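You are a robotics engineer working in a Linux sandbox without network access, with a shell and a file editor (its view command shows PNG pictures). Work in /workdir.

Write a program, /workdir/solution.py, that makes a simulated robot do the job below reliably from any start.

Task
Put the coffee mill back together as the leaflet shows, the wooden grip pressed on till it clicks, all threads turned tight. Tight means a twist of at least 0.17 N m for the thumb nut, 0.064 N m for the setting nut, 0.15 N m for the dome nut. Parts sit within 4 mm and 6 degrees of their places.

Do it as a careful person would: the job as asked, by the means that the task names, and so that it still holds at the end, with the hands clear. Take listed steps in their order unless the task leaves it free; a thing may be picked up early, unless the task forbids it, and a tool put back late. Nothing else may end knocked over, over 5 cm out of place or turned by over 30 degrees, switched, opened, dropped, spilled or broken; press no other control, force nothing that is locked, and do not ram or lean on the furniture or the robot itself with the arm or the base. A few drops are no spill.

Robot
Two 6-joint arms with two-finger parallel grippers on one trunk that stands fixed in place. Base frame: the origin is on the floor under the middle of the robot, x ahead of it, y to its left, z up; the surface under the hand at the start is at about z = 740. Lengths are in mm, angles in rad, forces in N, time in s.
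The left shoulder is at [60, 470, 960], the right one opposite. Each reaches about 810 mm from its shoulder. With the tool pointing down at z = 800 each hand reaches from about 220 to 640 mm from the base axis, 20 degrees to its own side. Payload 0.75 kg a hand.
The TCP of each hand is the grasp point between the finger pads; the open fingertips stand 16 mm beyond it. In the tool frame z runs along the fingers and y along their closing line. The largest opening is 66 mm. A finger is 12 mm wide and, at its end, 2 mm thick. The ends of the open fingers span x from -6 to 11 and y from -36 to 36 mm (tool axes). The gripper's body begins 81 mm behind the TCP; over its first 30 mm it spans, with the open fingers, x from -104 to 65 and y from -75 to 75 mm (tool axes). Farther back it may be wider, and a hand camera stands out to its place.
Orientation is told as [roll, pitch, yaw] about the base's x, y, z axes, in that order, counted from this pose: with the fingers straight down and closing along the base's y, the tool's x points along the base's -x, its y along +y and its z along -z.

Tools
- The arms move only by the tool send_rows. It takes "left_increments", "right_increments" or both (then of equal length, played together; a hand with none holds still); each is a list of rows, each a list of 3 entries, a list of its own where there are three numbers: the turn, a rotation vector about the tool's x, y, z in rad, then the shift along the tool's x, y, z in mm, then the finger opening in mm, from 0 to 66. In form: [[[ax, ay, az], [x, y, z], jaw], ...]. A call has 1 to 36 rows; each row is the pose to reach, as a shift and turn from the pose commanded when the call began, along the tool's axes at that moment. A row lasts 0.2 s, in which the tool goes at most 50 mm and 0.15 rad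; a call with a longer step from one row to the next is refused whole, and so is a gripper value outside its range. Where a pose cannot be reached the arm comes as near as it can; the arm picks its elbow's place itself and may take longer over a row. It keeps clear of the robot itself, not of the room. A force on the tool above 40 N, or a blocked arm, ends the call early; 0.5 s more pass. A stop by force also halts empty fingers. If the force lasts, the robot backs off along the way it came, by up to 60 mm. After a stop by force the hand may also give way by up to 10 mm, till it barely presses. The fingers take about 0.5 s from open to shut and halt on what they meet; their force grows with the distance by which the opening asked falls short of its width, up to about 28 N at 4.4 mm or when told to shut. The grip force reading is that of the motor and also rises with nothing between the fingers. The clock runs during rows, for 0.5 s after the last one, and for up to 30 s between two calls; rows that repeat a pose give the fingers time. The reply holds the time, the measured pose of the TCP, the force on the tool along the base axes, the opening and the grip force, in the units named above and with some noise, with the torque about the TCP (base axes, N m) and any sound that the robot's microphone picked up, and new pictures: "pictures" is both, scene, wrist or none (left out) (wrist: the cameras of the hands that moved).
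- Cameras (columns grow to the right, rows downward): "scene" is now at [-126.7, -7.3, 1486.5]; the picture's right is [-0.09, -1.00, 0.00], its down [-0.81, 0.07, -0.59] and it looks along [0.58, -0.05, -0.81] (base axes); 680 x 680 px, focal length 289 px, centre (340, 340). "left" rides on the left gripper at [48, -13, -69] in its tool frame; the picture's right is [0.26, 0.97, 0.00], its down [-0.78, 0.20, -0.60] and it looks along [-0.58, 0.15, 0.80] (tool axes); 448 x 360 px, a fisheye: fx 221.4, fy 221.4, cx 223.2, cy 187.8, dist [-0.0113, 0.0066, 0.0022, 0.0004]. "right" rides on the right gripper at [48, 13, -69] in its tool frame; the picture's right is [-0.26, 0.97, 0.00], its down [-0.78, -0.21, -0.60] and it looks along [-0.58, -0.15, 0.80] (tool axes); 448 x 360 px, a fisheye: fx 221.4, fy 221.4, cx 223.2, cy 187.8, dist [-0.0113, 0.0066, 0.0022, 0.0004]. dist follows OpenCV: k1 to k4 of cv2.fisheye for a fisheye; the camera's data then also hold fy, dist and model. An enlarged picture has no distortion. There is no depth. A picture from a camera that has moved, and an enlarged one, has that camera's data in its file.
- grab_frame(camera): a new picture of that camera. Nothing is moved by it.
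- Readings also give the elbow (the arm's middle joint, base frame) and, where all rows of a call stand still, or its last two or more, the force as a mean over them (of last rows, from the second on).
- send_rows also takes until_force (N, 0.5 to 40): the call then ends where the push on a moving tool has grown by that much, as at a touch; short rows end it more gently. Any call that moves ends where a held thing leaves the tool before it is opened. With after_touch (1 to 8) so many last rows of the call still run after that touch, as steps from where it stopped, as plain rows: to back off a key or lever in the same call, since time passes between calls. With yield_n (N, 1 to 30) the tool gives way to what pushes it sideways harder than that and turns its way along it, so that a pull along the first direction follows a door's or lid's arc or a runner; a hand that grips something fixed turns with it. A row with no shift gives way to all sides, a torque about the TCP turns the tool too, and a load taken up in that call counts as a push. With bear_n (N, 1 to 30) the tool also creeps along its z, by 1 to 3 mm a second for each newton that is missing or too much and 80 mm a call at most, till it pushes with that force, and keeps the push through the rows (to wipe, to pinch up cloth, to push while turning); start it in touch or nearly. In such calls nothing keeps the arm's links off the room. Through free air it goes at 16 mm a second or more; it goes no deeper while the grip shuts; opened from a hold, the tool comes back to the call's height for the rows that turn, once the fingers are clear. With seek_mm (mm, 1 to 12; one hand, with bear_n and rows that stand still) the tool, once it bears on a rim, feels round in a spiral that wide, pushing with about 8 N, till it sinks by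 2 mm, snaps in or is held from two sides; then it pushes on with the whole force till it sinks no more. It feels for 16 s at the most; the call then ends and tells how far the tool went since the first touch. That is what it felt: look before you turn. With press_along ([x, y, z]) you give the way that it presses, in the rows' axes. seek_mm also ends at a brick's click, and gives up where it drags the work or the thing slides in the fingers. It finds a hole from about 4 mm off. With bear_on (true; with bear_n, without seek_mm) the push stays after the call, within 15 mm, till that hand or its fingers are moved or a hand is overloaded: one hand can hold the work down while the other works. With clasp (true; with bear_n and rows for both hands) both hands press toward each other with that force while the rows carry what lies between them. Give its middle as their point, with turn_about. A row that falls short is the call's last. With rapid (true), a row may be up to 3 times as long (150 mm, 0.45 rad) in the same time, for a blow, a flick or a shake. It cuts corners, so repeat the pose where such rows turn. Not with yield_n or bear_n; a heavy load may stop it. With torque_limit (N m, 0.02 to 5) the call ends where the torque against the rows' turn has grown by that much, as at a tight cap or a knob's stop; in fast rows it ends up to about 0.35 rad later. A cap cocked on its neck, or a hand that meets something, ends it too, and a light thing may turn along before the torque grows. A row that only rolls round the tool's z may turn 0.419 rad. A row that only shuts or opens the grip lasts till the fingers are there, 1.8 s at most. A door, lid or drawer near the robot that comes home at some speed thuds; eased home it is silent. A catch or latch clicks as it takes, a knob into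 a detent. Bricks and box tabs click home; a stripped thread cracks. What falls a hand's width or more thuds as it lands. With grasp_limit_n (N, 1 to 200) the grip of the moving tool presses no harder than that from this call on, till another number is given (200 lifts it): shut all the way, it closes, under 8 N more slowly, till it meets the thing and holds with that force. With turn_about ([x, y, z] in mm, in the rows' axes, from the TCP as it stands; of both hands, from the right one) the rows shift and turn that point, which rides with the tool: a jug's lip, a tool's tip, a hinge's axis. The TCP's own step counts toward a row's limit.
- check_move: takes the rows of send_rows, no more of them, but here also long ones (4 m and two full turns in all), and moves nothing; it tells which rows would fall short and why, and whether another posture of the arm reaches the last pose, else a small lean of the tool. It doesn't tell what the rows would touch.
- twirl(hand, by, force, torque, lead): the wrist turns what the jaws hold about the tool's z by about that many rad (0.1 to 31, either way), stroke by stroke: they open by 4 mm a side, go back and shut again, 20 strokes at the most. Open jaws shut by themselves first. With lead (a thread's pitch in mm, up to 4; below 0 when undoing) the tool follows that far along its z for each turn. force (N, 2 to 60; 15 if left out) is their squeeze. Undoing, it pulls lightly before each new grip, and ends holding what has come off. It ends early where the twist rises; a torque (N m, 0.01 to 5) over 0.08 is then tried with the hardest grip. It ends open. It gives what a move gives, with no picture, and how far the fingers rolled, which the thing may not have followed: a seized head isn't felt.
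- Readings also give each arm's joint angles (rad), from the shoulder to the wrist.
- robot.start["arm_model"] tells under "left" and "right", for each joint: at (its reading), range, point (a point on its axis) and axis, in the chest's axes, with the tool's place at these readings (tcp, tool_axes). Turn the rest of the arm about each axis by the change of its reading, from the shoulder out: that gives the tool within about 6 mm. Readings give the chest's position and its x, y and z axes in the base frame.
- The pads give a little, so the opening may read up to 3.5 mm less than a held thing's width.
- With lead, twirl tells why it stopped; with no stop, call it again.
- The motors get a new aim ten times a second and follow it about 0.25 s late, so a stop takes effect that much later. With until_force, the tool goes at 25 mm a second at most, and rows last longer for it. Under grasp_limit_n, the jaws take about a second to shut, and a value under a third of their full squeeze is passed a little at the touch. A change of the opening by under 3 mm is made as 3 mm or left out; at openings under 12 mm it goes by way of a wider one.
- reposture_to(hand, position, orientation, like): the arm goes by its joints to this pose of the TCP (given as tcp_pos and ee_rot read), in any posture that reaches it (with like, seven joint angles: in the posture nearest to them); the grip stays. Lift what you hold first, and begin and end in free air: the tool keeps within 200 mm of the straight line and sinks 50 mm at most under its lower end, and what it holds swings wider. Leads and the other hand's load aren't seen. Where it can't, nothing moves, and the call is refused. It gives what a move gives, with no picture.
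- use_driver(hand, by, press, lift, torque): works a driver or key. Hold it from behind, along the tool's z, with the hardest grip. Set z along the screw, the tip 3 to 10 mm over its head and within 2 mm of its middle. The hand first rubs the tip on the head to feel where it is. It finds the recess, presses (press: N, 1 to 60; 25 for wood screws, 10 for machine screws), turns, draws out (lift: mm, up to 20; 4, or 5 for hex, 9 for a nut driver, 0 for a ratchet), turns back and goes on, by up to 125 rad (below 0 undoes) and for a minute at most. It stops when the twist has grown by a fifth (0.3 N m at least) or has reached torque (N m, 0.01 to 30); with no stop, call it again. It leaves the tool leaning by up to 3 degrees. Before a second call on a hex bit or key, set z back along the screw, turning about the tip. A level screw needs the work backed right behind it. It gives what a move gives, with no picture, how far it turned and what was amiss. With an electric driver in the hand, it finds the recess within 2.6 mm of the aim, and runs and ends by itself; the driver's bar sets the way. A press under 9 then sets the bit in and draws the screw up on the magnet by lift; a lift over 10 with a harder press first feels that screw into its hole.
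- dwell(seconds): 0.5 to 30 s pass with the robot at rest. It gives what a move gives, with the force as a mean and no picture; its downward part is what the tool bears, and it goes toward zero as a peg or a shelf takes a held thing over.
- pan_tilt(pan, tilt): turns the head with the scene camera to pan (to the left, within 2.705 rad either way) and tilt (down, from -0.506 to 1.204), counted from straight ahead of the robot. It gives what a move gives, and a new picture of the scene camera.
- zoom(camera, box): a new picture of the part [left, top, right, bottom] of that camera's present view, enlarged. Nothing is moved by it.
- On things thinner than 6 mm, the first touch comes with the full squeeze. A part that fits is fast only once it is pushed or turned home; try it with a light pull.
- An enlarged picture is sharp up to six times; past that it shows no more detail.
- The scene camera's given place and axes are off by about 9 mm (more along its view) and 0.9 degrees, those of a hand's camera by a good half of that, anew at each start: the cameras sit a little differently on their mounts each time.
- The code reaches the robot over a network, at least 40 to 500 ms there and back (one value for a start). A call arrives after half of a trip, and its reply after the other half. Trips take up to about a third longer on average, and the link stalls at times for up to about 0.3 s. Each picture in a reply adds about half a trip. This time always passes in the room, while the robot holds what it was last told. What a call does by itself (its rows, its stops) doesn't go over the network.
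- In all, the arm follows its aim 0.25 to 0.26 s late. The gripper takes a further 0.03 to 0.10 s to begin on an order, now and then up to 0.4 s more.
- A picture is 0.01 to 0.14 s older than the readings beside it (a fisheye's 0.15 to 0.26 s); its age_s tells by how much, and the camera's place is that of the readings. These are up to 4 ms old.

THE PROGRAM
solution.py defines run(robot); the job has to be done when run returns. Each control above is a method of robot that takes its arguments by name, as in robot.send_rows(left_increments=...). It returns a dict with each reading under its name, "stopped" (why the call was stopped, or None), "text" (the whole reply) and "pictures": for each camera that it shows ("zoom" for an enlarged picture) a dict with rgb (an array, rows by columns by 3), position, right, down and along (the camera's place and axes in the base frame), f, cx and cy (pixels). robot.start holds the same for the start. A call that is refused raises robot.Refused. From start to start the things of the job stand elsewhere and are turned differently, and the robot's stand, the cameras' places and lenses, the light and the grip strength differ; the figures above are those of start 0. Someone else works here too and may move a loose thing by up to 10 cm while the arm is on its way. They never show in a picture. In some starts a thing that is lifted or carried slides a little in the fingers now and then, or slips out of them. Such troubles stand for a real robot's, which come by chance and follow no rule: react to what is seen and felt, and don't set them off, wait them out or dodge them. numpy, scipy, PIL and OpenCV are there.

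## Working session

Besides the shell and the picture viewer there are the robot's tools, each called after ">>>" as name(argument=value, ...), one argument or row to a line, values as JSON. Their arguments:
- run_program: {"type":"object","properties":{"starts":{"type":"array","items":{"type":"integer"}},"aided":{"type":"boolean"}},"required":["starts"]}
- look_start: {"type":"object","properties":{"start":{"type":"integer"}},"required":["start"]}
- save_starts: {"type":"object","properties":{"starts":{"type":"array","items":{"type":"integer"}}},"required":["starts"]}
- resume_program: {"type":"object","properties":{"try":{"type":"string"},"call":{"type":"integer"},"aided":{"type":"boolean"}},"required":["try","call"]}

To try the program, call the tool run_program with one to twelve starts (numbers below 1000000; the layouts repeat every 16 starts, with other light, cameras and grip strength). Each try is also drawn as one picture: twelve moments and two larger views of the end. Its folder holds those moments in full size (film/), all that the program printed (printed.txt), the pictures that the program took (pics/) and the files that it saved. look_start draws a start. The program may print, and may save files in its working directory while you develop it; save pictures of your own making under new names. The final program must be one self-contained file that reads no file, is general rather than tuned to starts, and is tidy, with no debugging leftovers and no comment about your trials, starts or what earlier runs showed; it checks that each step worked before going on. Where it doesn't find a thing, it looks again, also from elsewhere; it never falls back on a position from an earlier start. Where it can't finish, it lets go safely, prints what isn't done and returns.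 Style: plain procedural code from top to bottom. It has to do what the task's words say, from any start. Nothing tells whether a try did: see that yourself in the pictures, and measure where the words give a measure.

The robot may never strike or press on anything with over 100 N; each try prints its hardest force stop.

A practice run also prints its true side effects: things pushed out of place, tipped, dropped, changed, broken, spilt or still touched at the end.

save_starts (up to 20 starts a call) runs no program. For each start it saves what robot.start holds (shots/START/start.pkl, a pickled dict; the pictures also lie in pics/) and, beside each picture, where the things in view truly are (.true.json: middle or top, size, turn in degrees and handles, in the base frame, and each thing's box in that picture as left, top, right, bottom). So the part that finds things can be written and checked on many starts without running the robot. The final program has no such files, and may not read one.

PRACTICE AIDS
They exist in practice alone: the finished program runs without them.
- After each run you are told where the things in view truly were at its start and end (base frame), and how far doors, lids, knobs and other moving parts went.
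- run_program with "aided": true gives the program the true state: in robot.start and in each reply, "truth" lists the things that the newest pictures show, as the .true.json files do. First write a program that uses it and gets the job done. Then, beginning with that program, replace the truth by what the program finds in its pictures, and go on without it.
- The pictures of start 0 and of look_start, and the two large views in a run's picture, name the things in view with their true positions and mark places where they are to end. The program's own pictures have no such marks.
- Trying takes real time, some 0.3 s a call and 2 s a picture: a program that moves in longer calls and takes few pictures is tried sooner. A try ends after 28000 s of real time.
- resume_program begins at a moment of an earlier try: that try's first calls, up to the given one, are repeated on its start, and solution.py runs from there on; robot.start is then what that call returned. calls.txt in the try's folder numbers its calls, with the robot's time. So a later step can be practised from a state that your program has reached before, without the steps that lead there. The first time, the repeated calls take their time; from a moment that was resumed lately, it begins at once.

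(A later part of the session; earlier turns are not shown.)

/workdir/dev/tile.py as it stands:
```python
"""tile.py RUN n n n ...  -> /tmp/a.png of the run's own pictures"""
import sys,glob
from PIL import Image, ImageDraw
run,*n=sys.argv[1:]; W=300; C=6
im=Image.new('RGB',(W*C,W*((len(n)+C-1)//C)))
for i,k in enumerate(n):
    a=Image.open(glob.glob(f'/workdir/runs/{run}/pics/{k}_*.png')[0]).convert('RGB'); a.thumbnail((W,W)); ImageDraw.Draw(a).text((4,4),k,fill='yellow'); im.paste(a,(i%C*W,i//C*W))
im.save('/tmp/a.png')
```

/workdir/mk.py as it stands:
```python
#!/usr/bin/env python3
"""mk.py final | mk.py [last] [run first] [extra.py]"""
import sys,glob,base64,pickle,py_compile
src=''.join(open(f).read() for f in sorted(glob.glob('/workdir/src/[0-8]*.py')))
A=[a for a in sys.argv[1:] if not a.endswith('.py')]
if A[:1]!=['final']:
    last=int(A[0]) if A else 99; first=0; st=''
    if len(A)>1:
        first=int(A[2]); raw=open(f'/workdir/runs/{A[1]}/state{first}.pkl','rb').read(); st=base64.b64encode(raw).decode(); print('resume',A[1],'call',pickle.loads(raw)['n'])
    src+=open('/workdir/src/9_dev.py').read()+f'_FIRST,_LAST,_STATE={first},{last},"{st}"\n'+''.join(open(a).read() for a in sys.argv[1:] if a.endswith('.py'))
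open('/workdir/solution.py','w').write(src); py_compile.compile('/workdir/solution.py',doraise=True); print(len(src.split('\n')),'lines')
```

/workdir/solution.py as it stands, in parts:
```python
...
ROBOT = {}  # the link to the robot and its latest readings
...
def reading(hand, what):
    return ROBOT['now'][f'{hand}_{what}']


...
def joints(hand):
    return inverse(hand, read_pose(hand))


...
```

```bash
cd /workdir && cat src/2_vision.py | sed -n 60,208p; ls dev
```

```text
            i = np.searchsorted(ends, along) - 1
            points.append(a[i] + ((along - ends[i]) / lengths[i])[:, None] * (b - a)[i])
            ways.append(unit(b - a)[i])
            owners.append(np.full(len(i), number))
    points, ways, owners = np.vstack(points), np.vstack(ways), np.concatenate(owners)
    shown = in_picture(view, points) | (not crop)
    rays = unit(points)
    ahead = (points - .7 * rays).astype(np.float32)
    for triangles in fronts:
        triangles = triangles[np.abs(np.linalg.det(triangles)) > 1e-3]
        if len(triangles):
            cone = unit(triangles.reshape(-1, 3))
            near = np.flatnonzero(shown & (rays @ cone.mean(0) >= (cone @ cone.mean(0)).min()))
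            a, b, c = ahead[near] @ np.ascontiguousarray(inv(triangles).T, np.float32)
            shown[near[((a > 0) & (b > 0) & (c > 0) & (a + b + c > 1)).any(1)]] = False
    return [(points[shown & (owners == n)], ways[shown & (owners == n)]) for n in range(len(pieces))]


def edge_normals(view, points, ways):
    return unit(pixel(view, points + .01 * ways) - pixel(view, points))[:, ::-1] * [1, -1]


def nearby_edges(view, at, normals, reach):
    """Distances to the three strongest edges that cross each normal, and their weights."""
    steps = np.arange(-reach - 1, reach + 1.01, .5)
    tangents = normals[:, ::-1] * [1, -1]
    across = along = 0
    for aside in (-1.5, 0, 1.5):
        spots = ((at + aside * tangents)[:, None] + steps[:, None] * normals[:, None]).astype(np.float32)
        dx, dy = (cv2.remap(view[key], spots, None, cv2.INTER_CUBIC) / 3 for key in ('dx', 'dy'))
        across = across + dx * normals[:, None, :1] + dy * normals[:, None, 1:]
        along = along + dx * tangents[:, None, :1] + dy * tangents[:, None, 1:]
    across, along = norm(across, axis=2), norm(along, axis=2)[:, 1:-1]
    before, here, after = across[:, :-2], across[:, 1:-1], across[:, 2:]
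    weights = ((here > before) & (here >= after)) * here ** 2 / (here ** 2 + .04 ** 2 + 4 * along ** 2)
    distances = steps[1:-1] + .25 * (before - after) / np.minimum(before - 2 * here + after, -1e-9)
    best = np.argsort(-weights, axis=1)[:, :3]
    weights = np.take_along_axis(weights, best, 1)
    return np.take_along_axis(distances, best, 1) * (weights > .12), weights * (weights > .12)


def fit(views, pieces, reaches=(5, 3, 2)):
    """Moves the pieces and the cameras' rigs till the edges lie on those in the pictures, and scores each piece."""
    movers = list({id(thing): thing for thing in [*pieces, *(view['rig'] for view in views)]}.values())
    columns = {id(thing): np.arange(6 * i, 6 * i + 6) for i, thing in enumerate(movers)}
    stiffness = np.concatenate([thing['spread'] for thing in movers]) ** -2.0
    for reach in reaches:
        blocks = []
        for view in views:
            camera, shown = eye(view), view.get('shows', pieces)
            for thing, (points, ways) in zip(shown, outline(view, shown)):
                if len(points):
                    at, normals, world = pixel(view, points), edge_normals(view, points, ways), apply(camera, points)
                    slope = np.stack([((pixel(view, points + .01 * axis) - at) * normals).sum(1) / .01
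                                      for axis in camera[:3, :3]], 1)
                    slopes = np.hstack([slope, np.cross(world - thing['pose'][:3, 3], slope),
                                        -slope, -np.cross(world - view['rig']['pose'][:3, 3], slope)])
                    where = np.tile(np.r_[columns[id(thing)], columns[id(view['rig'])]], (len(points), 1))
                    found = nearby_edges(view, at, normals, reach * max(1, (view['f'] / 400) ** .5))
                    blocks.append((slopes, where, *found))
        if not blocks:
            return
        slopes, where, distances, weights = map(np.vstack, zip(*blocks))
        jacobian = sparse.csr_matrix((slopes.ravel(), where.ravel(), 12 * np.arange(len(slopes) + 1)),
                                     (len(slopes), len(stiffness)))
        strayed = np.concatenate([change_to(thing['pose'], thing['guess']) for thing in movers])
        step = np.zeros(len(stiffness))
        for blur in np.geomspace(max(reach / 2, .7), max(reach / 6, .5), 6):
            belief = weights * np.exp(-.5 * ((distances - (jacobian @ step)[:, None]) / blur) ** 2)
            belief *= .25 / blur ** 2 / (belief.sum(1, keepdims=True) + .15)
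            normal = (jacobian.T @ jacobian.multiply(belief.sum(1)[:, None])).toarray() + np.diag(stiffness)
            step = np.linalg.solve(normal, jacobian.T @ (belief * distances).sum(1) - stiffness * strayed)
        met = ((np.abs(distances - (jacobian @ step)[:, None]) < 1) & (weights > 0)).any(1)
        for thing in movers:
            own = (where[:, ::6] == columns[id(thing)][0]).any(1)
            thing['pose'] = nudged(thing['pose'], step[columns[id(thing)]])
            thing['seen'], thing['score'] = own.sum(), met[own].sum() / (own.sum() + 5)


def edge_maps(view, blur):
    """How much each pixel looks like an edge of each of eight directions, compared with its surroundings."""
    if view.get('blur') != blur:
        xx, xy, yy = ((view[a] * view[b]).sum(2) for a, b in (('dx', 'dx'), ('dx', 'dy'), ('dy', 'dy')))
        maps = []
        for angle in np.arange(8) * np.pi / 8:
            c, s = float(np.cos(angle)), float(np.sin(angle))
            share = np.square((xx * c * c + 2 * xy * c * s + yy * s * s) / (xx + yy + 1e-9))
            fine = cv2.GaussianBlur(share * share * (xx + yy) / (xx + yy + .04 ** 2), (0, 0), blur)
            maps.append(np.pad((fine - cv2.blur(fine, (21, 21)))[1:-1, 1:-1], 1))
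        view['maps'], view['blur'] = np.stack(maps), blur
    return view['maps']


def agreement(view, points, ways, shifts, turns=None, blur=1.5):
    """How well the edges match the picture after each shift (and turn); the poorer ones are given up early."""
    scores, alive = np.zeros(len(shifts)), np.arange(len(shifts))
    if len(points) < 8:
        return scores
    order = np.resize(np.random.default_rng(0).permutation(len(points)), 300)
    normals = edge_normals(view, points, ways)
    direction = np.round(np.arctan2(normals[:, 1], normals[:, 0]) * 8 / np.pi).astype(int) % 8
    for some in np.split(order, [16, 70]):
        moved = points[some] if turns is None else points[some] @ turns[alive]
        at = np.clip(pixel(view, moved + shifts[alive, None]) + .5, 0, view['size'] - 1).astype(int)
        scores[alive] += edge_maps(view, blur)[direction[some], at[..., 1], at[..., 0]].sum(1) / len(order)
        alive = alive[np.argsort(-scores[alive])[:len(alive) // 10 + 30]]
    return scores


def slide(view, thing, others, shifts, turns=((0, 0, 0),)):
    """Gives the piece the best of the shifts and turns (degrees), as a start for fit()."""
    start, tries = thing['pose'], []
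    for angles in np.radians(turns):
        thing['pose'] = nudged(start, np.r_[0, 0, 0, angles])
        scores = agreement(view, *outline(view, [thing, *others], 8)[0], shifts @ eye(view)[:3, :3], blur=2.2)
        tries.append((scores.max(), np.r_[shifts[scores.argmax()], angles]))
    score, change = max(tries, key=lambda entry: entry[0])
    thing['pose'] = nudged(start, change) if score > 0 else start


def swivel(view, pieces):
    """Turns the view's rig about the camera till the pieces roughly match the picture."""
    points, ways = map(np.vstack, zip(*outline(view, pieces, 5)))
    turns = Rotation.from_rotvec(np.radians(grid(span(10, .7), span(10, .7), span(7, 1.75)))).as_matrix()
    best = turns[agreement(view, points, ways, np.zeros((len(turns), 3)), turns).argmax()]
    view['rig']['pose'] = eye(view) @ frame(axes=best) @ inv(view['mount'])
    view.update(maps=None, blur=None)


def silhouette(view, pieces):
    mask = np.zeros(view['rgb'].shape[:2], np.uint8)
    for thing in pieces:
        for shape, offset in thing['shapes']:
            corners = apply(inv(eye(view)) @ thing['pose'] @ offset, shape['corners'])
            if corners[:, 2].min() > 10:
                for triangle in np.round(pixel(view, corners)).astype(np.int32)[shape['faces']]:
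                    cv2.fillConvexPoly(mask, triangle, 1)
    return mask


def tints(view):
    """Each pixel's colour beside the picture's usual one, which is the table's: logs of red/green and blue/green."""
    if 'tints' not in view:
        colour = np.log(cv2.blur(view['rgb'], (3, 3)) + np.float32(8))
        colour = colour[..., ::2] - colour[..., 1:2]
        view['tints'] = colour - np.median(colour[::8, ::8], (0, 1))
    return view['tints']


at.py
ba.py
base0.py
cal.pkl
calls.py
cnt.py
cq.py
dims.json
ed.py
err.py
err2.py
fine.py
fine2.py
fine3.py
fine4.py
fit1.py
fit2.py
fit3.py
fit3b.py
fit3c.py
fit4.py
fit5.py
fr.py
handfit.py
kin.py
lagfit.py
lagfit2.py
lagshow.py
lay.py
layouts.pkl
lib.py
lift.py
mid.py
mock.py
mock2.py
mock3.py
models.py
mounts.pkl
n1.py
nuts.py
ov.py
picks.py
plantest.py
plantest2.py
plot.py
pn.py
rd.py
sec.py
sh.py
slips.py
t1.py
t10.py
t2.py
t3.py
t4.py
t5.py
t6.py
t7.py
t8.py
t9.py
t_cr.py
t_ex.py
t_load.py
t_pin.py
t_se.py
t_sp.py
t_survey.py
t_tint.py
tight.py
tight2.py
tight3.py
tile.py
tt.py
turns.py
vis0.py
world.pkl
x_cap.py
x_drop.py
x_nut.py
x_probe.py
x_tight.py
```

```bash
cd /workdir && cat > /tmp/x_probe2.py <<'EOF'
def run(robot):
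    ROBOT.update(link=robot, now=robot.start)
    np.set_printoptions(precision=2, suppress=True, linewidth=200)
    print(robot.start['text'][:200])
    print('q', joints('left'), 'tcp', reading('left', 'tcp_pos'), reading('left', 'ee_rot'), 'F', reading('left', 'force'), reading('left', 'moment'), reading('left', 'width'))
    r = robot.grab_frame(camera='left')
    for t in r.get('truth', []):
        if t['name'] in ('mill case', 'top board'): print(t['name'], t['centre'], t['yaw'], t.get('tilt'))
    robot.zoom(camera='scene', box=[250, 300, 450, 500])
EOF
cat backup/solution_final_068.py /tmp/x_probe2.py > solution.py
```

```text
(no output)
```

>>> resume_program(
  try="068_start205",
  call=143,
  aided=true,
)

```text
start 205: the program ran to its end; ended at 238 s after 2 calls; force stops 0; side effects: none; picture: runs/069_start205/film.png
truly, at the start (base frame, mm): mill case middle [570.0, -51.0, 812.0], turned -103.0 degrees; grounds tray middle [519.0, 76.0, 757.0], turned -87.0 degrees; top board middle [687.0, 134.0, 754.0], turned -65.0 degrees; burr ring middle [566.0, -176.0, 752.0], turned -87.0 degrees; burr spindle middle [529.0, -248.0, 797.0], turned -77.0 degrees; red hopper middle [667.0, -223.0, 756.0], turned -71.0 degrees; iron bridge middle [420.0, -151.0, 753.0], turned -67.0 degrees; white spacer middle [557.0, 154.0, 746.0], turned -106.0 degrees; mill crank middle [370.0, -172.0, 761.0], turned -67.0 degrees; brass collar middle [543.0, -291.0, 744.0], turned -79.0 degrees; thumb nut middle [561.0, 226.0, 746.0], turned -62.0 degrees; thumb nut middle [379.0, 190.0, 746.0], turned -91.0 degrees; setting nut middle [506.0, 236.0, 745.0], turned -110.0 degrees; dome nut middle [587.0, -330.0, 749.0], turned -102.0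 degrees; wooden grip middle [633.0, -323.0, 759.0], turned -83.0 degrees; bridge rest middle [395.0, -162.0, 745.0], turned -67.0 degrees
truly, at the end (base frame, mm): mill case middle [257.0, 1.0, 812.0], turned -1.0 degrees; grounds tray middle [519.0, 76.0, 757.0], turned -87.0 degrees; top board middle [257.0, 1.0, 875.0], turned 178.0 degrees; burr ring middle [566.0, -176.0, 752.0], turned -87.0 degrees; burr spindle middle [529.0, -248.0, 797.0], turned -77.0 degrees; red hopper middle [667.0, -223.0, 756.0], turned -71.0 degrees; iron bridge middle [420.0, -151.0, 753.0], turned -67.0 degrees; white spacer middle [557.0, 154.0, 746.0], turned -106.0 degrees; mill crank middle [370.0, -172.0, 761.0], turned -67.0 degrees; brass collar middle [543.0, -291.0, 744.0], turned -79.0 degrees; thumb nut middle [561.0, 226.0, 746.0], turned -62.0 degrees; thumb nut middle [379.0, 190.0, 746.0], turned -91.0 degrees; setting nut middle [506.0, 236.0, 745.0], turned -110.0 degrees; dome nut middle [587.0, -330.0, 749.0], turned -102.0 degrees; wooden grip middle [633.0, -323.0, 759.0], turned -83.0 degrees; bridge rest middle [395.0, -162.0, 745.0], turned -67.0 degrees
t: 237.6
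left_tcp_pos: [298.3, -6.7, 908.6]
left_ee_rot: [0.066, -0.016, -1.599]
left_force: [-1.4, -0.4, 1.2]
left_moment: [0.01, 0.04, 0.02]
left_width: 40.0
left_grip_force: 30.0
left_joint angles:
q [-1.13  0.85  0.91  0.05  1.34  0.46] tcp [298.3, -6.7, 908.6] [0.066, -0.016, -1.599] F [-1.4, -0.4, 1.2] [0.01, 0.04, 0.02] 40.0
mill case [257.0, 1.0, 812.0] -1.0 0
top board [257.0, 1.0, 875.0] 178.0 11
```

```bash
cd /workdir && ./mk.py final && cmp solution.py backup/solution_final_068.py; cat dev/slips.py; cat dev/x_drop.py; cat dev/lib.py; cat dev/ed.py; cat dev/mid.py
```

```text
2140 lines
"""slips.py RUNGLOB: slip-outs"""
from lib import *
import re
np.set_printoptions(precision=0,suppress=True)
for run in sorted(glob.glob('/workdir/runs/'+sys.argv[1])):
    C=pickle.load(open(run+'/calls.pkl','rb')); D={n:r for n,c,r in C}; L=open(run+'/log.txt').read()
    takes=[(int(m[1]),m[2],m[3]) for m in re.finditer(r'\[(\d+) \d+s\] take (\w+) (\w+)',L)]
    for m in re.finditer(r'\[(\d+) \d+s\] MISHAP (?:stopped in row (\d+).*left the tool|the .* left the fingers)',L):
        n=int(m[1]); i=max(i for i,t in enumerate(takes) if t[0]<=n); k,h,name=takes[i]
        after=next((t for j,c,r in C if j>n and r.get('truth') for t in sorted(r['truth'],key=lambda t:t['centre'][2]) if NAMES.get(t['name'])==name),None)
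        print(run[-11:],f'take#{i}/{len(takes)}',name,'calls',n-k,'row',m[2],f"dt{D[n]['t']-D[k]['t']:.1f}",'from',np.array(D[k][h+'_tcp_pos']),'by',np.subtract(D[n][h+'_tcp_pos'],D[k][h+'_tcp_pos']),'->',after and (after['centre'],after['tilt']))

def _truth(name, near):
    T = [t for t in _D['truth'] if _N.get(t['name']) == kind_of(name)]
    if kind_of(name) == 'thumb': T = [t for t in T if norm(THINGS['thumb' if name != 'thumb' else 'thumb 2'][:2, 3] - t['centre'][:2]) > 15]
    return T[0] if T else None
def _main(robot):
    rng = np.random.default_rng(int(abs(robot.start['left_tcp_pos'][0]) * 10))
    for _, f in STEPS[:2]: attempt(f, [])
    out = []; names = _G.get('_NAMES') or list(SEATS)[1:]
    for name in sorted(rng.choice(names, _G.get('_COUNT', 10), replace=False).tolist(), key=names.index):
        try:
            _p('######## ', name); _D['mis'] = 0; kind = kind_of(name)
            goal = THINGS['case'] @ (TRAY_IN_HAND if name == 'tray' else raised(SEATS[name], 5))
            for _ in range(4):
                H = holds(name, THINGS[name], [k for k in any_hold(name) if GRIPS[kind][k[1]][2] < MAKESHIFT])
                k = min(H, key=lambda k: H[k][0] + rng.uniform(0, 40)); hand = k[0]
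                if reach_for(hand, name, H[k][1], GRIPS[kind][k[1]][1]): break
            move(hand, raised(tool(hand), 50), 14)
            most = {'board': 20, 'tray': 70, 'bridge': 60, 'spindle': 40}.get(kind, 180); C = []; dots = obstacles(name)[::3]
            for _ in range(400):
                at = THINGS[name][:2, 3] + rng.uniform(-30, 30, 2) + unit(np.array([300, 0]) - THINGS[name][:2, 3]) * 35; d = at - SHOULDERS[hand][:2]
                T = aim([*at, rng.uniform(840, 890)], np.degrees(np.arctan2(d[1], d[0])) + rng.uniform(-40, 40), rng.uniform(0, 90)) @ flat(yaw=rng.uniform(-150, 150))
                P = T @ inv(ARMS[hand]['grip'])
                if strain(hand, T) < 60 and tilt_of(P) < most and min(gaps(T, 66, dots)) > 20 and dots_of(name, P)[:, 2].min() > 790 and apply(T, BODY_CORNERS)[:, 2].min() > 760: C.append((tilt_of(P) + rng.uniform(0, 200), T))
            if C: travel(hand, max(C[:12], key=lambda c: c[0])[1])
            ARMS[hand]['held'] = None; set_jaw(hand, 66)
            THINGS[name] = flat(*tool(hand)[:2, 3], TABLE); park(hand); call('grab_frame', camera='scene'); t = _truth(name, None); t0 = ROBOT['now']['t']
            _p('DROP', name, THINGS[name][:3, 3], t); WORK['strays'][:] = [name]; said = f"{name[:3]} {t and t.get('tilt')}"
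            def fetch():
                hand, _ = grasp(name, goal, tilts_for(name)); move(hand, raised(tool(hand), 40), 10); r = locate_load(hand); t = _truth(name, None)
                _D['end'] = f"{t and t.get('tilt')}/{r:.0f} {ROBOT['now']['t'] - t0:.0f}s"; _p('RESULT', said, _D['end']); set_down(hand, ARMS[hand]['origin'])
            _D['end'] = 'FAIL'
            try: succeeds(recover) and attempt(fetch, [])
            except RuntimeError: _D['mis'] = 0; WORK['strays'].clear(); succeeds(recover)
            out.append(said + '>' + _D['end']); WORK['strays'].clear()
        except Exception as e:
            out.append(f'{name}: {e!r}'); _p(_tb.format_exc()); _D['mis'] = 0; WORK['strays'].clear(); succeeds(recover)
    print('; '.join(out))
def succeeds(action, *a):
    try: action(*a)
    except Mishap: return False
    return True
import glob,pickle,time,sys
for _f in sorted(glob.glob('/workdir/src/[0-8]*.py')): exec(compile(open(_f).read(),_f,'exec'))
np.set_printoptions(precision=2,suppress=True,linewidth=200)
NAMES={'mill case':'case','grounds tray':'tray','top board':'board','burr ring':'ring','burr spindle':'spindle','red hopper':'hopper','iron bridge':'bridge','white spacer':'spacer','mill crank':'crank','brass collar':'collar','thumb nut':'thumb','setting nut':'setting','dome nut':'dome','wooden grip':'grip'}
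def from_truth(truth):
    B={}
    for t in truth:
        if t['name'] not in NAMES: continue
        k=NAMES[t['name']]; T=flat(*t['centre'][:2],t['foot_top_z'][0],t['yaw']+90)
        if k=='crank': T=T@flat(0,39,0)
        B[k+' 2' if k in B else k]=T
    return B
def drawn(view,pieces,scale=1,gamma=.7):
    im=cv2.resize((255*(view['rgb'][:,:,::-1]/255.)**gamma).astype('uint8'),None,fx=scale,fy=scale,interpolation=cv2.INTER_CUBIC)
    for i,(P,_) in enumerate(outline(view,pieces,4)):
        for u in (pixel(view,P)+.5)*scale-.5: im[int(round(u[1])),int(round(u[0]))]=[(0,255,0),(255,255,0),(255,0,255),(0,255,255)][i%4]
    return im
def state(run,n):
    S=pickle.load(open(f'/workdir/runs/{run}/state{n}.pkl','rb')); THINGS.clear(); THINGS.update(S['THINGS']); BUILT[:]=S['BUILT']; WORK.update(S['WORK']); SCENE.update(S['SCENE']); ROBOT['now']=S['now']
    for h in ARMS: ARMS[h].update(S['ARMS'][h])
def sub(p,*pairs):
    p='/workdir/src/'+p; s=open(p).read()
    for a,b in zip(pairs[::2],pairs[1::2]):
        assert s.count(a)==1,(p,a,s.count(a)); s=s.replace(a,b)
    open(p,'w').write(s)
def fn(p,name,text):
    """replace a top-level function"""
    import re
    p='/workdir/src/'+p; s=open(p).read(); a=s.index('def '+name+'('); m=re.search(r'\n\n\n|\n\n?$',s[a:]); b=a+m.start()
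    open(p,'w').write(s[:a]+text.strip('\n')+s[b:] if text.strip() else s[:a]+s[b:].lstrip('\n'))
"""mid.py RUN vpattern step last: build a solution that resumes at the picture of a v-file, recovering first"""
import sys,glob,pickle,os,subprocess
run,pat,step,last=sys.argv[1:5]
f=sorted(glob.glob(f'/workdir/runs/{run}/v{pat}*'))[0]; raw=pickle.load(open(f,'rb'))['before']
os.makedirs('/workdir/runs/tmp',exist_ok=True); open(f'/workdir/runs/tmp/state{step}.pkl','wb').write(raw)
open('/tmp/x_rec.py','w').write('def _main(robot):\n    ROBOT.update(link=robot, now=robot.start); any(succeeds(recover) for _ in range(3)); _run(robot)\n')
subprocess.run(['/workdir/mk.py',last,'tmp',step,'/tmp/x_rec.py']); print(f, pickle.loads(raw)['WORK']['strays'])
```

```bash
cd /workdir && sed -n 1,60p src/2_vision.py; grep -n "SHAPES\[" src/1_shapes.py | head -30; grep -n "^def " src/1_shapes.py
```

```text
# ---------------------------------------------------------------- edges in pictures

def piece(pose, shapes=(), spread=(0, 0, 0, 0, 0, 0)):
    """Something rigid for fit() to move: shapes is a list of (mesh, pose in the piece), spread is in mm and degrees."""
    return dict(pose=pose, guess=pose, shapes=list(shapes), spread=np.r_[spread[:3], np.radians(spread[3:])] + 1e-6,
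                score=0.0, seen=0)


def camera_of(picture):
    axes = np.array([picture['right'], picture['down'], picture['along']]).T
    return frame(picture['position'], Rotation.from_matrix(axes).as_matrix())


def view_of(picture, rig, mount, screens=()):
    """A picture with its gradients. The camera sits at mount on the piece rig; screens on the rig block the sight."""
    smooth = cv2.GaussianBlur(picture['rgb'].astype(np.float32), (0, 0), .9)
    level = cv2.blur(cv2.blur(smooth, (21, 21)), (21, 21)) + 25
    return dict(rgb=picture['rgb'], f=picture['f'], centre=np.array([picture['cx'], picture['cy']]) - .5,
                dist=picture.get('dist'), size=np.array(picture['rgb'].shape[1::-1]), rig=rig, mount=mount,
                screens=screens, dx=cv2.Sobel(smooth, cv2.CV_32F, 1, 0, scale=1 / 8) / level,
                dy=cv2.Sobel(smooth, cv2.CV_32F, 0, 1, scale=1 / 8) / level)


def eye(view):
    return view['rig']['pose'] @ view['mount']


def pixel(view, points):
    """Where points, given in the camera's frame, show in the picture."""
    if view['dist'] is None:
        return view['f'] * points[..., :2] / np.maximum(points[..., 2:], 1e-3) + view['centre']
    radius = np.hypot(points[..., 0], points[..., 1]) + 1e-9
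    angle = np.arctan2(radius, points[..., 2])
    bent = angle * np.polyval([*view['dist'][::-1], 1], angle * angle)
    return view['f'] * (bent / radius)[..., None] * points[..., :2] + view['centre']


def in_picture(view, points):
    at = pixel(view, points)
    return (at > 4).all(-1) & (at < view['size'] - 5).all(-1) & (unit(points)[..., 2] > .5)


def outline(view, pieces, spacing=4, crop=True):
    """For each piece the points on its visible edges and the edges' directions there, in the camera's frame."""
    to_camera = inv(eye(view))
    fronts, points, ways, owners = [], [], [], []
    for number, thing in enumerate([*pieces, piece(view['rig']['pose'], view['screens'])]):
        for shape, offset in thing['shapes']:
            pose = to_camera @ thing['pose'] @ offset
            corners, edges = apply(pose, shape['corners']), shape['edges']
            facing = ((shape['normals'] @ pose[:3, :3].T) * corners[shape['faces'][:, 0]]).sum(1) < 0
            fronts.append(corners[shape['faces'][facing]])
            if thing['spread'].max() < 1e-3:
                continue
            one, other = facing[edges[:, 2]], facing[edges[:, 3]]
            a, b = corners[edges[(one != other) | (shape['sharp'] & one), :2].T]
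            lengths = norm(unit(a) - unit(b), axis=1) * view['f']
            ends = np.r_[0, np.cumsum(lengths)]
            along = np.arange(spacing / 2, ends[-1], spacing)
            i = np.searchsorted(ends, along) - 1
19:def turn(vector):
23:def frame(place=(0, 0, 0), axes=np.eye(3)):
30:def flat(x=0, y=0, z=0, yaw=0):
35:def apply(pose, points):
39:def unit(vectors):
43:def raised(pose, height):
47:def nudged(pose, change):
52:def change_to(goal, pose):
56:def yaw_of(pose):
60:def tilt_of(pose):
64:def aligned(pose, axis=(0, 0, 1)):
70:def grid(*ranges):
74:def span(reach, step):
78:def all_round(count, first=0):
84:def lathe(profile, sides=32, at=(0, 0)):
99:def hull(corners):
109:def box(x0, x1, y0, y1, z0, z1):
113:def tube(outer, inner, height):
117:def prism(radius, height, sides):
121:def hole(radius, height, y=0):
127:def stud(side):
131:def case_solids():
140:def tray_solids():
148:def mesh(solids, only_edges=None):
162:def fingertip(side):
176:def finger_slices(sections, side=1):
```

```bash
cd /workdir/dev && python3 slips.py '0[4-6][0-9]_start*' 2>&1 | cut -c1-170 | tail -60; sed -n 84,209p ../src/1_shapes.py
```

```text
Traceback (most recent call last):
  File "/workdir/dev/slips.py", line 6, in <module>
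    C=pickle.load(open(run+'/calls.pkl','rb')); D={n:r for n,c,r in C}; L=open(run+'/log.txt').read()
                  ~~~~^^^^^^^^^^^^^^^^^^^^^^^
FileNotFoundError: [Errno 2] No such file or directory: '/workdir/runs/040_start9/calls.pkl'
def lathe(profile, sides=32, at=(0, 0)):
    """Corners and triangles of the solid that a list of (radius, height) sweeps."""
    angles = 2 * np.pi * np.arange(sides) / sides
    corners = [(at[0] + r * np.cos(a), at[1] + r * np.sin(a), z) for r, z in profile for a in angles]
    faces = []
    for i in range(len(profile) - 1):
        for j in range(sides):
            a, b = i * sides + j, i * sides + (j + 1) % sides
            if profile[i][0]:
                faces.append((a, b, b + sides))
            if profile[i + 1][0]:
                faces.append((a, b + sides, a + sides))
    return np.array(corners), np.array(faces)


def hull(corners):
    corners = np.array(corners, float)
    shell = ConvexHull(corners)
    faces = shell.simplices.copy()
    a, b, c = corners[faces.T]
    inward = (np.cross(b - a, c - a) * shell.equations[:, :3]).sum(1) < 0
    faces[inward] = faces[inward, ::-1]
    return corners, faces


def box(x0, x1, y0, y1, z0, z1):
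    return hull(grid((x0, x1), (y0, y1), (z0, z1)))


def tube(outer, inner, height):
    return lathe([(inner, 0), (outer, 0), (outer, height), (inner, height), (inner, 0)])


def prism(radius, height, sides):
    return lathe([(0, 0), (radius, 0), (radius, height), (0, height)], sides)


def hole(radius, height, y=0):
    """The two rims of a hole through a solid."""
    top, lip = height + .02, radius + .05
    return lathe([(lip, top), (radius, top), (radius, -.02), (lip, -.02)], 32, (0, y))


def stud(side):
    return lathe([(2.9, 83.9), (2.9, 141.3), (2.1, 143.6), (0, 143.6)], 16, (0, side * 50))


def case_solids():
    solids = [box(-64.3, 64.3, -64.3, 64.3, .5, 8.3), box(-17.3, 17.3, -42.5, 42.5, 60.5, 66.9),
              box(-56.8, -48.9, -42.5, 42.5, 45.8, 83.9), box(48.9, 56.8, -42.5, 42.5, 8.7, 83.9)]
    for side in (-1, 1):
        solids += [box(-56.8, 56.8, side * 42.5, side * 56.8, 8.7, 83.9),
                   box(-56.8, 48.9, side * 30.2, side * 42.5, 8.7, 45.8), stud(side)]
    return solids


def tray_solids():
    knob, knob_faces = lathe([(3, 45.5), (3, 54), (7.8, 55.5), (7.8, 59.6), (4, 62.6), (0, 62.6)], 16)
    rings = [(0, 0, 0), (51.4, 28.4, 0), (51.4, 28.4, 31.3), (47.6, 24.6, 31.3), (47.6, 24.6, 3.7), (0, 0, 3.7)]
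    trough = [(10 + a * x, b * y, z) for x, y, z in rings for a, b in ((1, 1), (-1, 1), (-1, -1), (1, -1))]
    return [box(-45.5, -38.7, -28.7, 28.7, 0, 33.3), (np.array(trough), lathe([ring[1:] for ring in rings], 4)[1]),
            (knob[:, ::-1] * [-1, 1, 1] + [0, 0, 17.7], knob_faces)]


def mesh(solids, only_edges=None):
    """Joins solids, and lists the edges between faces that aren't in one plane."""
    starts = np.cumsum([0] + [len(corners) for corners, _ in solids])
    corners = np.vstack([corners for corners, _ in solids])
    faces = np.vstack([faces + start for (_, faces), start in zip(solids, starts)])
    a, b, c = corners[faces.T]
    normals = unit(np.cross(b - a, c - a))
    left_of = {(face[i], face[i - 2]): k for k, face in enumerate(faces.tolist()) for i in range(3)}
    edges = np.array([(i, j, k, left_of[j, i]) for (i, j), k in left_of.items()
                      if i < j and (j, i) in left_of and (not only_edges or (i, j) in only_edges)])
    bend = (normals[edges[:, 2]] * normals[edges[:, 3]]).sum(1)
    return dict(corners=corners, faces=faces, normals=normals, edges=edges[bend < .9999], sharp=bend[bend < .9999] < .6)


def fingertip(side):
    """The forked end of a finger, whose pad lies at y = 0 of the tool."""
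    inner = [(9, 0, 15.7), (-1.3, 0, 15.7), (-20.2, 5.2, -36), (-10, 5.2, -36), (1.5, 2, -4.6), (12.3, 5.2, -36),
             (25.4, 5.2, -36)]
    outer = [(9, 1.1, 15.7), (-1.3, 1.1, 15.7), (-20.7, 24.4, -36), (-10, 24.4, -36), (1.5, 9, -4.6),
             (12.3, 25.1, -36), (18.4, 25.1, -36)]
    faces = [(0, 4, 1), (1, 4, 3), (1, 3, 2), (0, 5, 4), (0, 6, 5)]
    faces += [(a + 7, c + 7, b + 7) for a, b, c in faces]
    for a in range(7):
        faces += [(a, (a + 1) % 7, (a + 1) % 7 + 7), (a, (a + 1) % 7 + 7, a + 7)]
    solid = np.array(inner + outer) * [1, side, 1], np.array(faces)[:, ::-side]
    return mesh([solid], [(0, 1), (1, 2), (3, 4), (4, 5), (0, 6), (7, 13), (8, 9), (7, 8)])


def finger_slices(sections, side=1):
    """Convex pieces of a finger, between cross sections given as (z, x from, x to, y from, y to)."""
    return [np.vstack([grid(s[1:3], s[3:], s[:1]) for s in pair]) * [1, side, 1]
            for pair in zip(sections, sections[1:])]


# Each part stands on z = 0 of its own frame. The case's front faces -x and its studs lie on the y axis.
SHAPES = {
    'case': mesh(case_solids()),
    'studs': mesh([stud(-1), stud(1)]),
    'board': mesh([box(-62, 62, -62, 62, 0, 7.4), hole(20.9, 7.4), hole(3.9, 7.4, 50), hole(3.9, 7.4, -50)]),
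    'tray': mesh(tray_solids()),
    'hopper': mesh([lathe([(27.3, 0), (30.4, 0), (30.4, 7), (43.1, 31.7), (39.9, 31.7), (27.3, 7), (27.3, 0)], 48)]),
    'ring': mesh([lathe([(15.3, 0), (20.1, 0), (20.1, 19.7), (26, 19.7), (26, 24.7), (15.3, 24.7), (15.3, 0)], 40)]),
    'bridge': mesh([box(-9, 9, -61, 61, 0, 5.8), hole(4.5, 5.8), hole(3.75, 5.8, 50), hole(3.75, 5.8, -50)]),
    'crank': mesh([tube(9.6, 4.2, 13.8), box(-5.4, 5.4, -75, -8, 0, 5.3),
                   lathe([(0, 0), (7.9, 0), (7.9, 5.3), (3.2, 5.3), (3.2, 21), (0, 21)], 20, (0, -80.2))]),
    'spindle': mesh([lathe([(0, 0), (14, 0), (14, 7), (7.1, 28), (3.9, 28), (3.9, 110.5), (3, 113), (0, 113)], 24)]),
    'setting': mesh([prism(17, 9.9, 10), hole(4.3, 9.9)]),
    'thumb': mesh([lathe([(0, 4), (12.5, 4), (12.5, 12.9), (0, 12.9)], 12), prism(7, 4, 32), hole(3.3, 12.9)]),
    'dome': mesh([prism(12.6, 11, 8), lathe([(9.55, 11.02), (9.5, 11.02), (8.9, 13.9), (7.3, 16.4), (4.7, 18.2),
                                             (2.5, 19), (0, 19.3)], 24), hole(4.3, 9)]),
    'grip': mesh([lathe([(0, 0), (8.9, 0), (8.9, 20.9), (12.6, 21.9), (14.1, 23.2), (13.8, 31.7), (13, 33.5),
                         (11, 35.3), (0, 37)])]),
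    'spacer': mesh([tube(8, 4.5, 11.9)]),
    'collar': mesh([tube(9, 4.4, 8)]),
    'rest': mesh([box(-42.4, 42.4, 21, 29, 0, 9.5), box(-42.4, 42.4, -29, -21, 0, 9.5),
                  box(-5.8, 5.8, -21, 21, 0, 3.5)]),
}
FINGERTIPS = {side: fingertip(side) for side in (1, -1)}
FINGER_OUTLINE = [(17, -3, 11, -1, 3), (-27, -19, 24, 3.5, 23), (-50, -28, 33, 6.3, 31), (-80, -28, 31, 7, 33)]
FINGERS = {side: mesh([hull(piece) for piece in finger_slices(FINGER_OUTLINE, side)]) for side in (1, -1)}
```

```bash
cd /workdir/dev && for p in '048*' '050*' '053*' '054*' '055*' '056*' '057*' '058*' '067*'; do python3 slips.py "$p" 2>&1 | grep -v "^ \|Traceback" | cut -c1-150; done
```

```text
048_start22 take#0/5 case calls 6 row None dt22.8 from [ 646. -102.  833.] by [-341.   93.   12.] -> ([308.0, 33.0, 812.0], 0)
048_start24 take#12/13 crank calls 3 row 8 dt6.1 from [ 447. -187.  764.] by [  1.   2. 182.] -> ([491.0, -203.0, 754.0], 4)
048_start27 take#1/18 case calls 4 row 6 dt9.1 from [568. -65. 841.] by [-43.  25.  70.] -> ([567.0, -41.0, 812.0], 0)
048_start27 take#2/18 case calls 5 row 10 dt11.0 from [516. -34. 839.] by [-94.  13.  60.] -> ([466.0, -21.0, 812.0], 0)
048_start30 take#3/16 tray calls 2 row 6 dt3.6 from [465.  34. 770.] by [ 0. -1. 35.] -> ([496.0, 37.0, 757.0], 0)
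050_start22 take#1/11 board calls 2 row 8 dt3.5 from [688. 199. 771.] by [-0.  2. 41.] -> ([692.0, 162.0, 754.0], 0)
050_start22 take#9/11 thumb calls 2 row 9 dt3.5 from [553. 249. 760.] by [ 2. -1. 45.] -> ([396.0, 98.0, 746.0], 0)
050_start30 take#7/8 bridge calls 3 row 9 dt6.9 from [ 499. -140.  764.] by [-65.  53.  93.] -> ([484.0, -108.0, 752.0], 172)
050_start33 take#1/19 case calls 7 row 4 dt18.3 from [578. -55. 828.] by [-313.    1.   18.] -> ([258.0, 1.0, 812.0], 0)
050_start34 take#11/13 thumb calls 3 row 7 dt5.7 from [425.  67. 760.] by [  3.  -3. 163.] -> ([388.0, 54.0, 746.0], 180)
050_start37 take#2/9 board calls 2 row 9 dt4.2 from [672. 152. 771.] by [-0.  1. 38.] -> ([672.0, 118.0, 754.0], 0)
050_start37 take#8/9 bridge calls 3 row 8 dt7.0 from [ 491. -120.  762.] by [-76.  58. 117.] -> ([458.0, -80.0, 759.0], 16)
053_start22 take#1/18 board calls 5 row 4 dt13.9 from [689. 197. 769.] by [-395. -180.  159.] -> ([244.0, 4.0, 888.0], 1)
053_start22 take#12/18 crank calls 3 row 6 dt5.9 from [ 360. -157.  767.] by [-1. 43. 61.] -> ([360.0, -165.0, 759.0], 13)
053_start30 take#3/16 ring calls 2 row 9 dt4.0 from [ 572. -186.  776.] by [-0.  0. 39.] -> ([571.0, -187.0, 752.0], 0)
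ValueError: max() iterable argument is empty
055_start11 take#1/12 tray calls 2 row 8 dt3.8 from [415.  52. 771.] by [ 1. -1. 42.] -> ([434.0, 63.0, 757.0], 0)
055_start11 take#11/12 thumb calls 763 row 1 dt1113.3 from [512. 238. 758.] by [-211. -208.  128.] -> None
/055_start3 take#8/10 thumb calls 2 row 6 dt3.4 from [591. 242. 759.] by [-1.  0. 38.] -> ([586.0, 245.0, 746.0], 0)
/055_start6 take#1/2 thumb calls 391 row 4 dt427.1 from [507. 175. 758.] by [-176. -156.  118.] -> ([396.0, 98.0, 746.0], 0)
/055_start8 take#1/11 board calls 2 row 6 dt3.3 from [632. 186. 772.] by [-3.  2. 32.] -> ([645.0, 151.0, 754.0], 0)
/056_start8 take#2/3 thumb calls 397 row 1 dt508.4 from [433. 222. 758.] by [-116. -180.  123.] -> ([394.0, 150.0, 746.0], 0)
057_start43 take#9/17 thumb calls 445 row 3 dt496.5 from [511. 240. 758.] by [-307. -268.  132.] -> ([217.0, -16.0, 877.0], 0)
057_start50 take#9/20 thumb calls 2 row 9 dt3.0 from [322. 170. 761.] by [-0. -2. 40.] -> ([426.0, 77.0, 746.0], 0)
057_start52 take#2/16 tray calls 5 row 7 dt10.0 from [429.  51. 771.] by [-122.  145.   23.] -> ([322.0, 214.0, 757.0], 0)
057_start60 take#13/54 bridge calls 2 row 9 dt3.6 from [440. -39. 760.] by [-2.  0. 39.] -> ([440.0, -38.0, 743.0], 0)
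057_start60 take#22/54 bridge calls 7 row 1 dt13.8 from [440. -40. 761.] by [-4. -2.  7.] -> ([438.0, -41.0, 743.0], 0)
057_start60 take#28/54 bridge calls 5 row 5 dt8.0 from [460. -19. 760.] by [-2. -4. 26.] -> ([458.0, -19.0, 743.0], 0)
057_start60 take#53/54 bridge calls 5 row 5 dt11.4 from [440. -37. 761.] by [-4. -6. 22.] -> ([439.0, -39.0, 743.0], 0)
058_start16 take#1/17 board calls 3 row 5 dt6.1 from [679. 191. 773.] by [-3. -3. 97.] -> ([666.0, 175.0, 754.0], 0)
058_start20 take#2/18 tray calls 2 row 8 dt3.2 from [429.  50. 772.] by [-0. -0. 41.] -> ([446.0, 58.0, 757.0], 0)
058_start21 take#7/19 bridge calls 3 row 9 dt6.0 from [ 493. -119.  764.] by [-92.  65. 117.] -> ([427.0, -56.0, 743.0], 0)
058_start23 take#1/2 case calls 5 row 28 dt15.5 from [ 638. -121.  829.] by [-290.  105.  117.] -> ([314.0, -23.0, 812.0], 0)
058_start52 take#1/2 board calls 3 row 6 dt6.0 from [705. 197. 770.] by [  4.  -1. 144.] -> ([710.0, 97.0, 754.0], 0)
67_start121 take#14/21 crank calls 4 row 6 dt5.9 from [346. -94. 764.] by [57. 57. 39.] -> ([397.0, -89.0, 755.0], 85)
67_start121 take#16/21 crank calls 3 row 5 dt5.5 from [447.  72. 756.] by [ -4.  -3. 100.] -> ([392.0, 72.0, 751.0], 0)
```

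```bash
cd /workdir && sed -n 255,330p runs/068_start205/calls.txt | tr '\n' ';' | cut -c1-2500; python3 dev/tile.py 068_start205 266 268 270 271 272 275 276 278 279 282 286 289 290 292 293 296 298 301 303 306 308; ls runs/068_start205 runs/068_start205/film
```

```text
255 594.0 s zoom;256 600.5 s send_rows;257 605.5 s send_rows;258 605.6 s zoom;259 613.6 s send_rows;260 613.7 s zoom;261 622.6 s send_rows;262 622.7 s zoom;263 629.9 s send_rows;264 630.0 s zoom;265 643.8 s send_rows;266 644.6 s reposture_to;267 645.9 s send_rows;268 646.9 s send_rows;269 648.1 s send_rows;270 649.2 s send_rows;271 657.1 s send_rows;272 658.7 s send_rows;273 659.5 s reposture_to;274 660.4 s reposture_to;275 671.8 s send_rows;276 675.6 s send_rows;277 676.4 s reposture_to;278 677.6 s send_rows;279 678.7 s send_rows;280 679.9 s send_rows;281 681.0 s send_rows;282 688.8 s send_rows;283 690.5 s send_rows;284 691.3 s reposture_to;285 692.1 s reposture_to;286 703.5 s send_rows;287 707.3 s send_rows;288 708.2 s reposture_to;289 709.4 s send_rows;290 710.6 s send_rows;291 711.9 s send_rows;292 712.9 s send_rows;293 720.8 s send_rows;294 722.4 s send_rows;295 723.3 s reposture_to;296 724.1 s reposture_to;297 735.4 s send_rows;298 739.3 s send_rows;299 740.2 s reposture_to;300 741.4 s send_rows;301 742.7 s send_rows;302 743.9 s send_rows;303 744.9 s send_rows;304 752.8 s send_rows;305 754.4 s send_rows;306 755.3 s reposture_to;307 756.1 s reposture_to;308 767.3 s send_rows;309 771.2 s send_rows;310 772.5 s reposture_to;311 773.8 s send_rows;312 775.0 s send_rows;313 776.3 s send_rows;314 777.3 s send_rows;315 785.2 s send_rows;316 786.8 s send_rows;317 787.6 s reposture_to;318 788.5 s reposture_to;
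runs/068_start205:
calls.txt
film
film.png
pics
printed.txt
solution.py

runs/068_start205/film:
00_0s.png
01_24s.png
02_64s.png
03_91s.png
04_117s.png
05_173s.png
06_223s.png
07_323s.png
08_412s.png
09_517s.png
10_735s.png
11_789s.png
```

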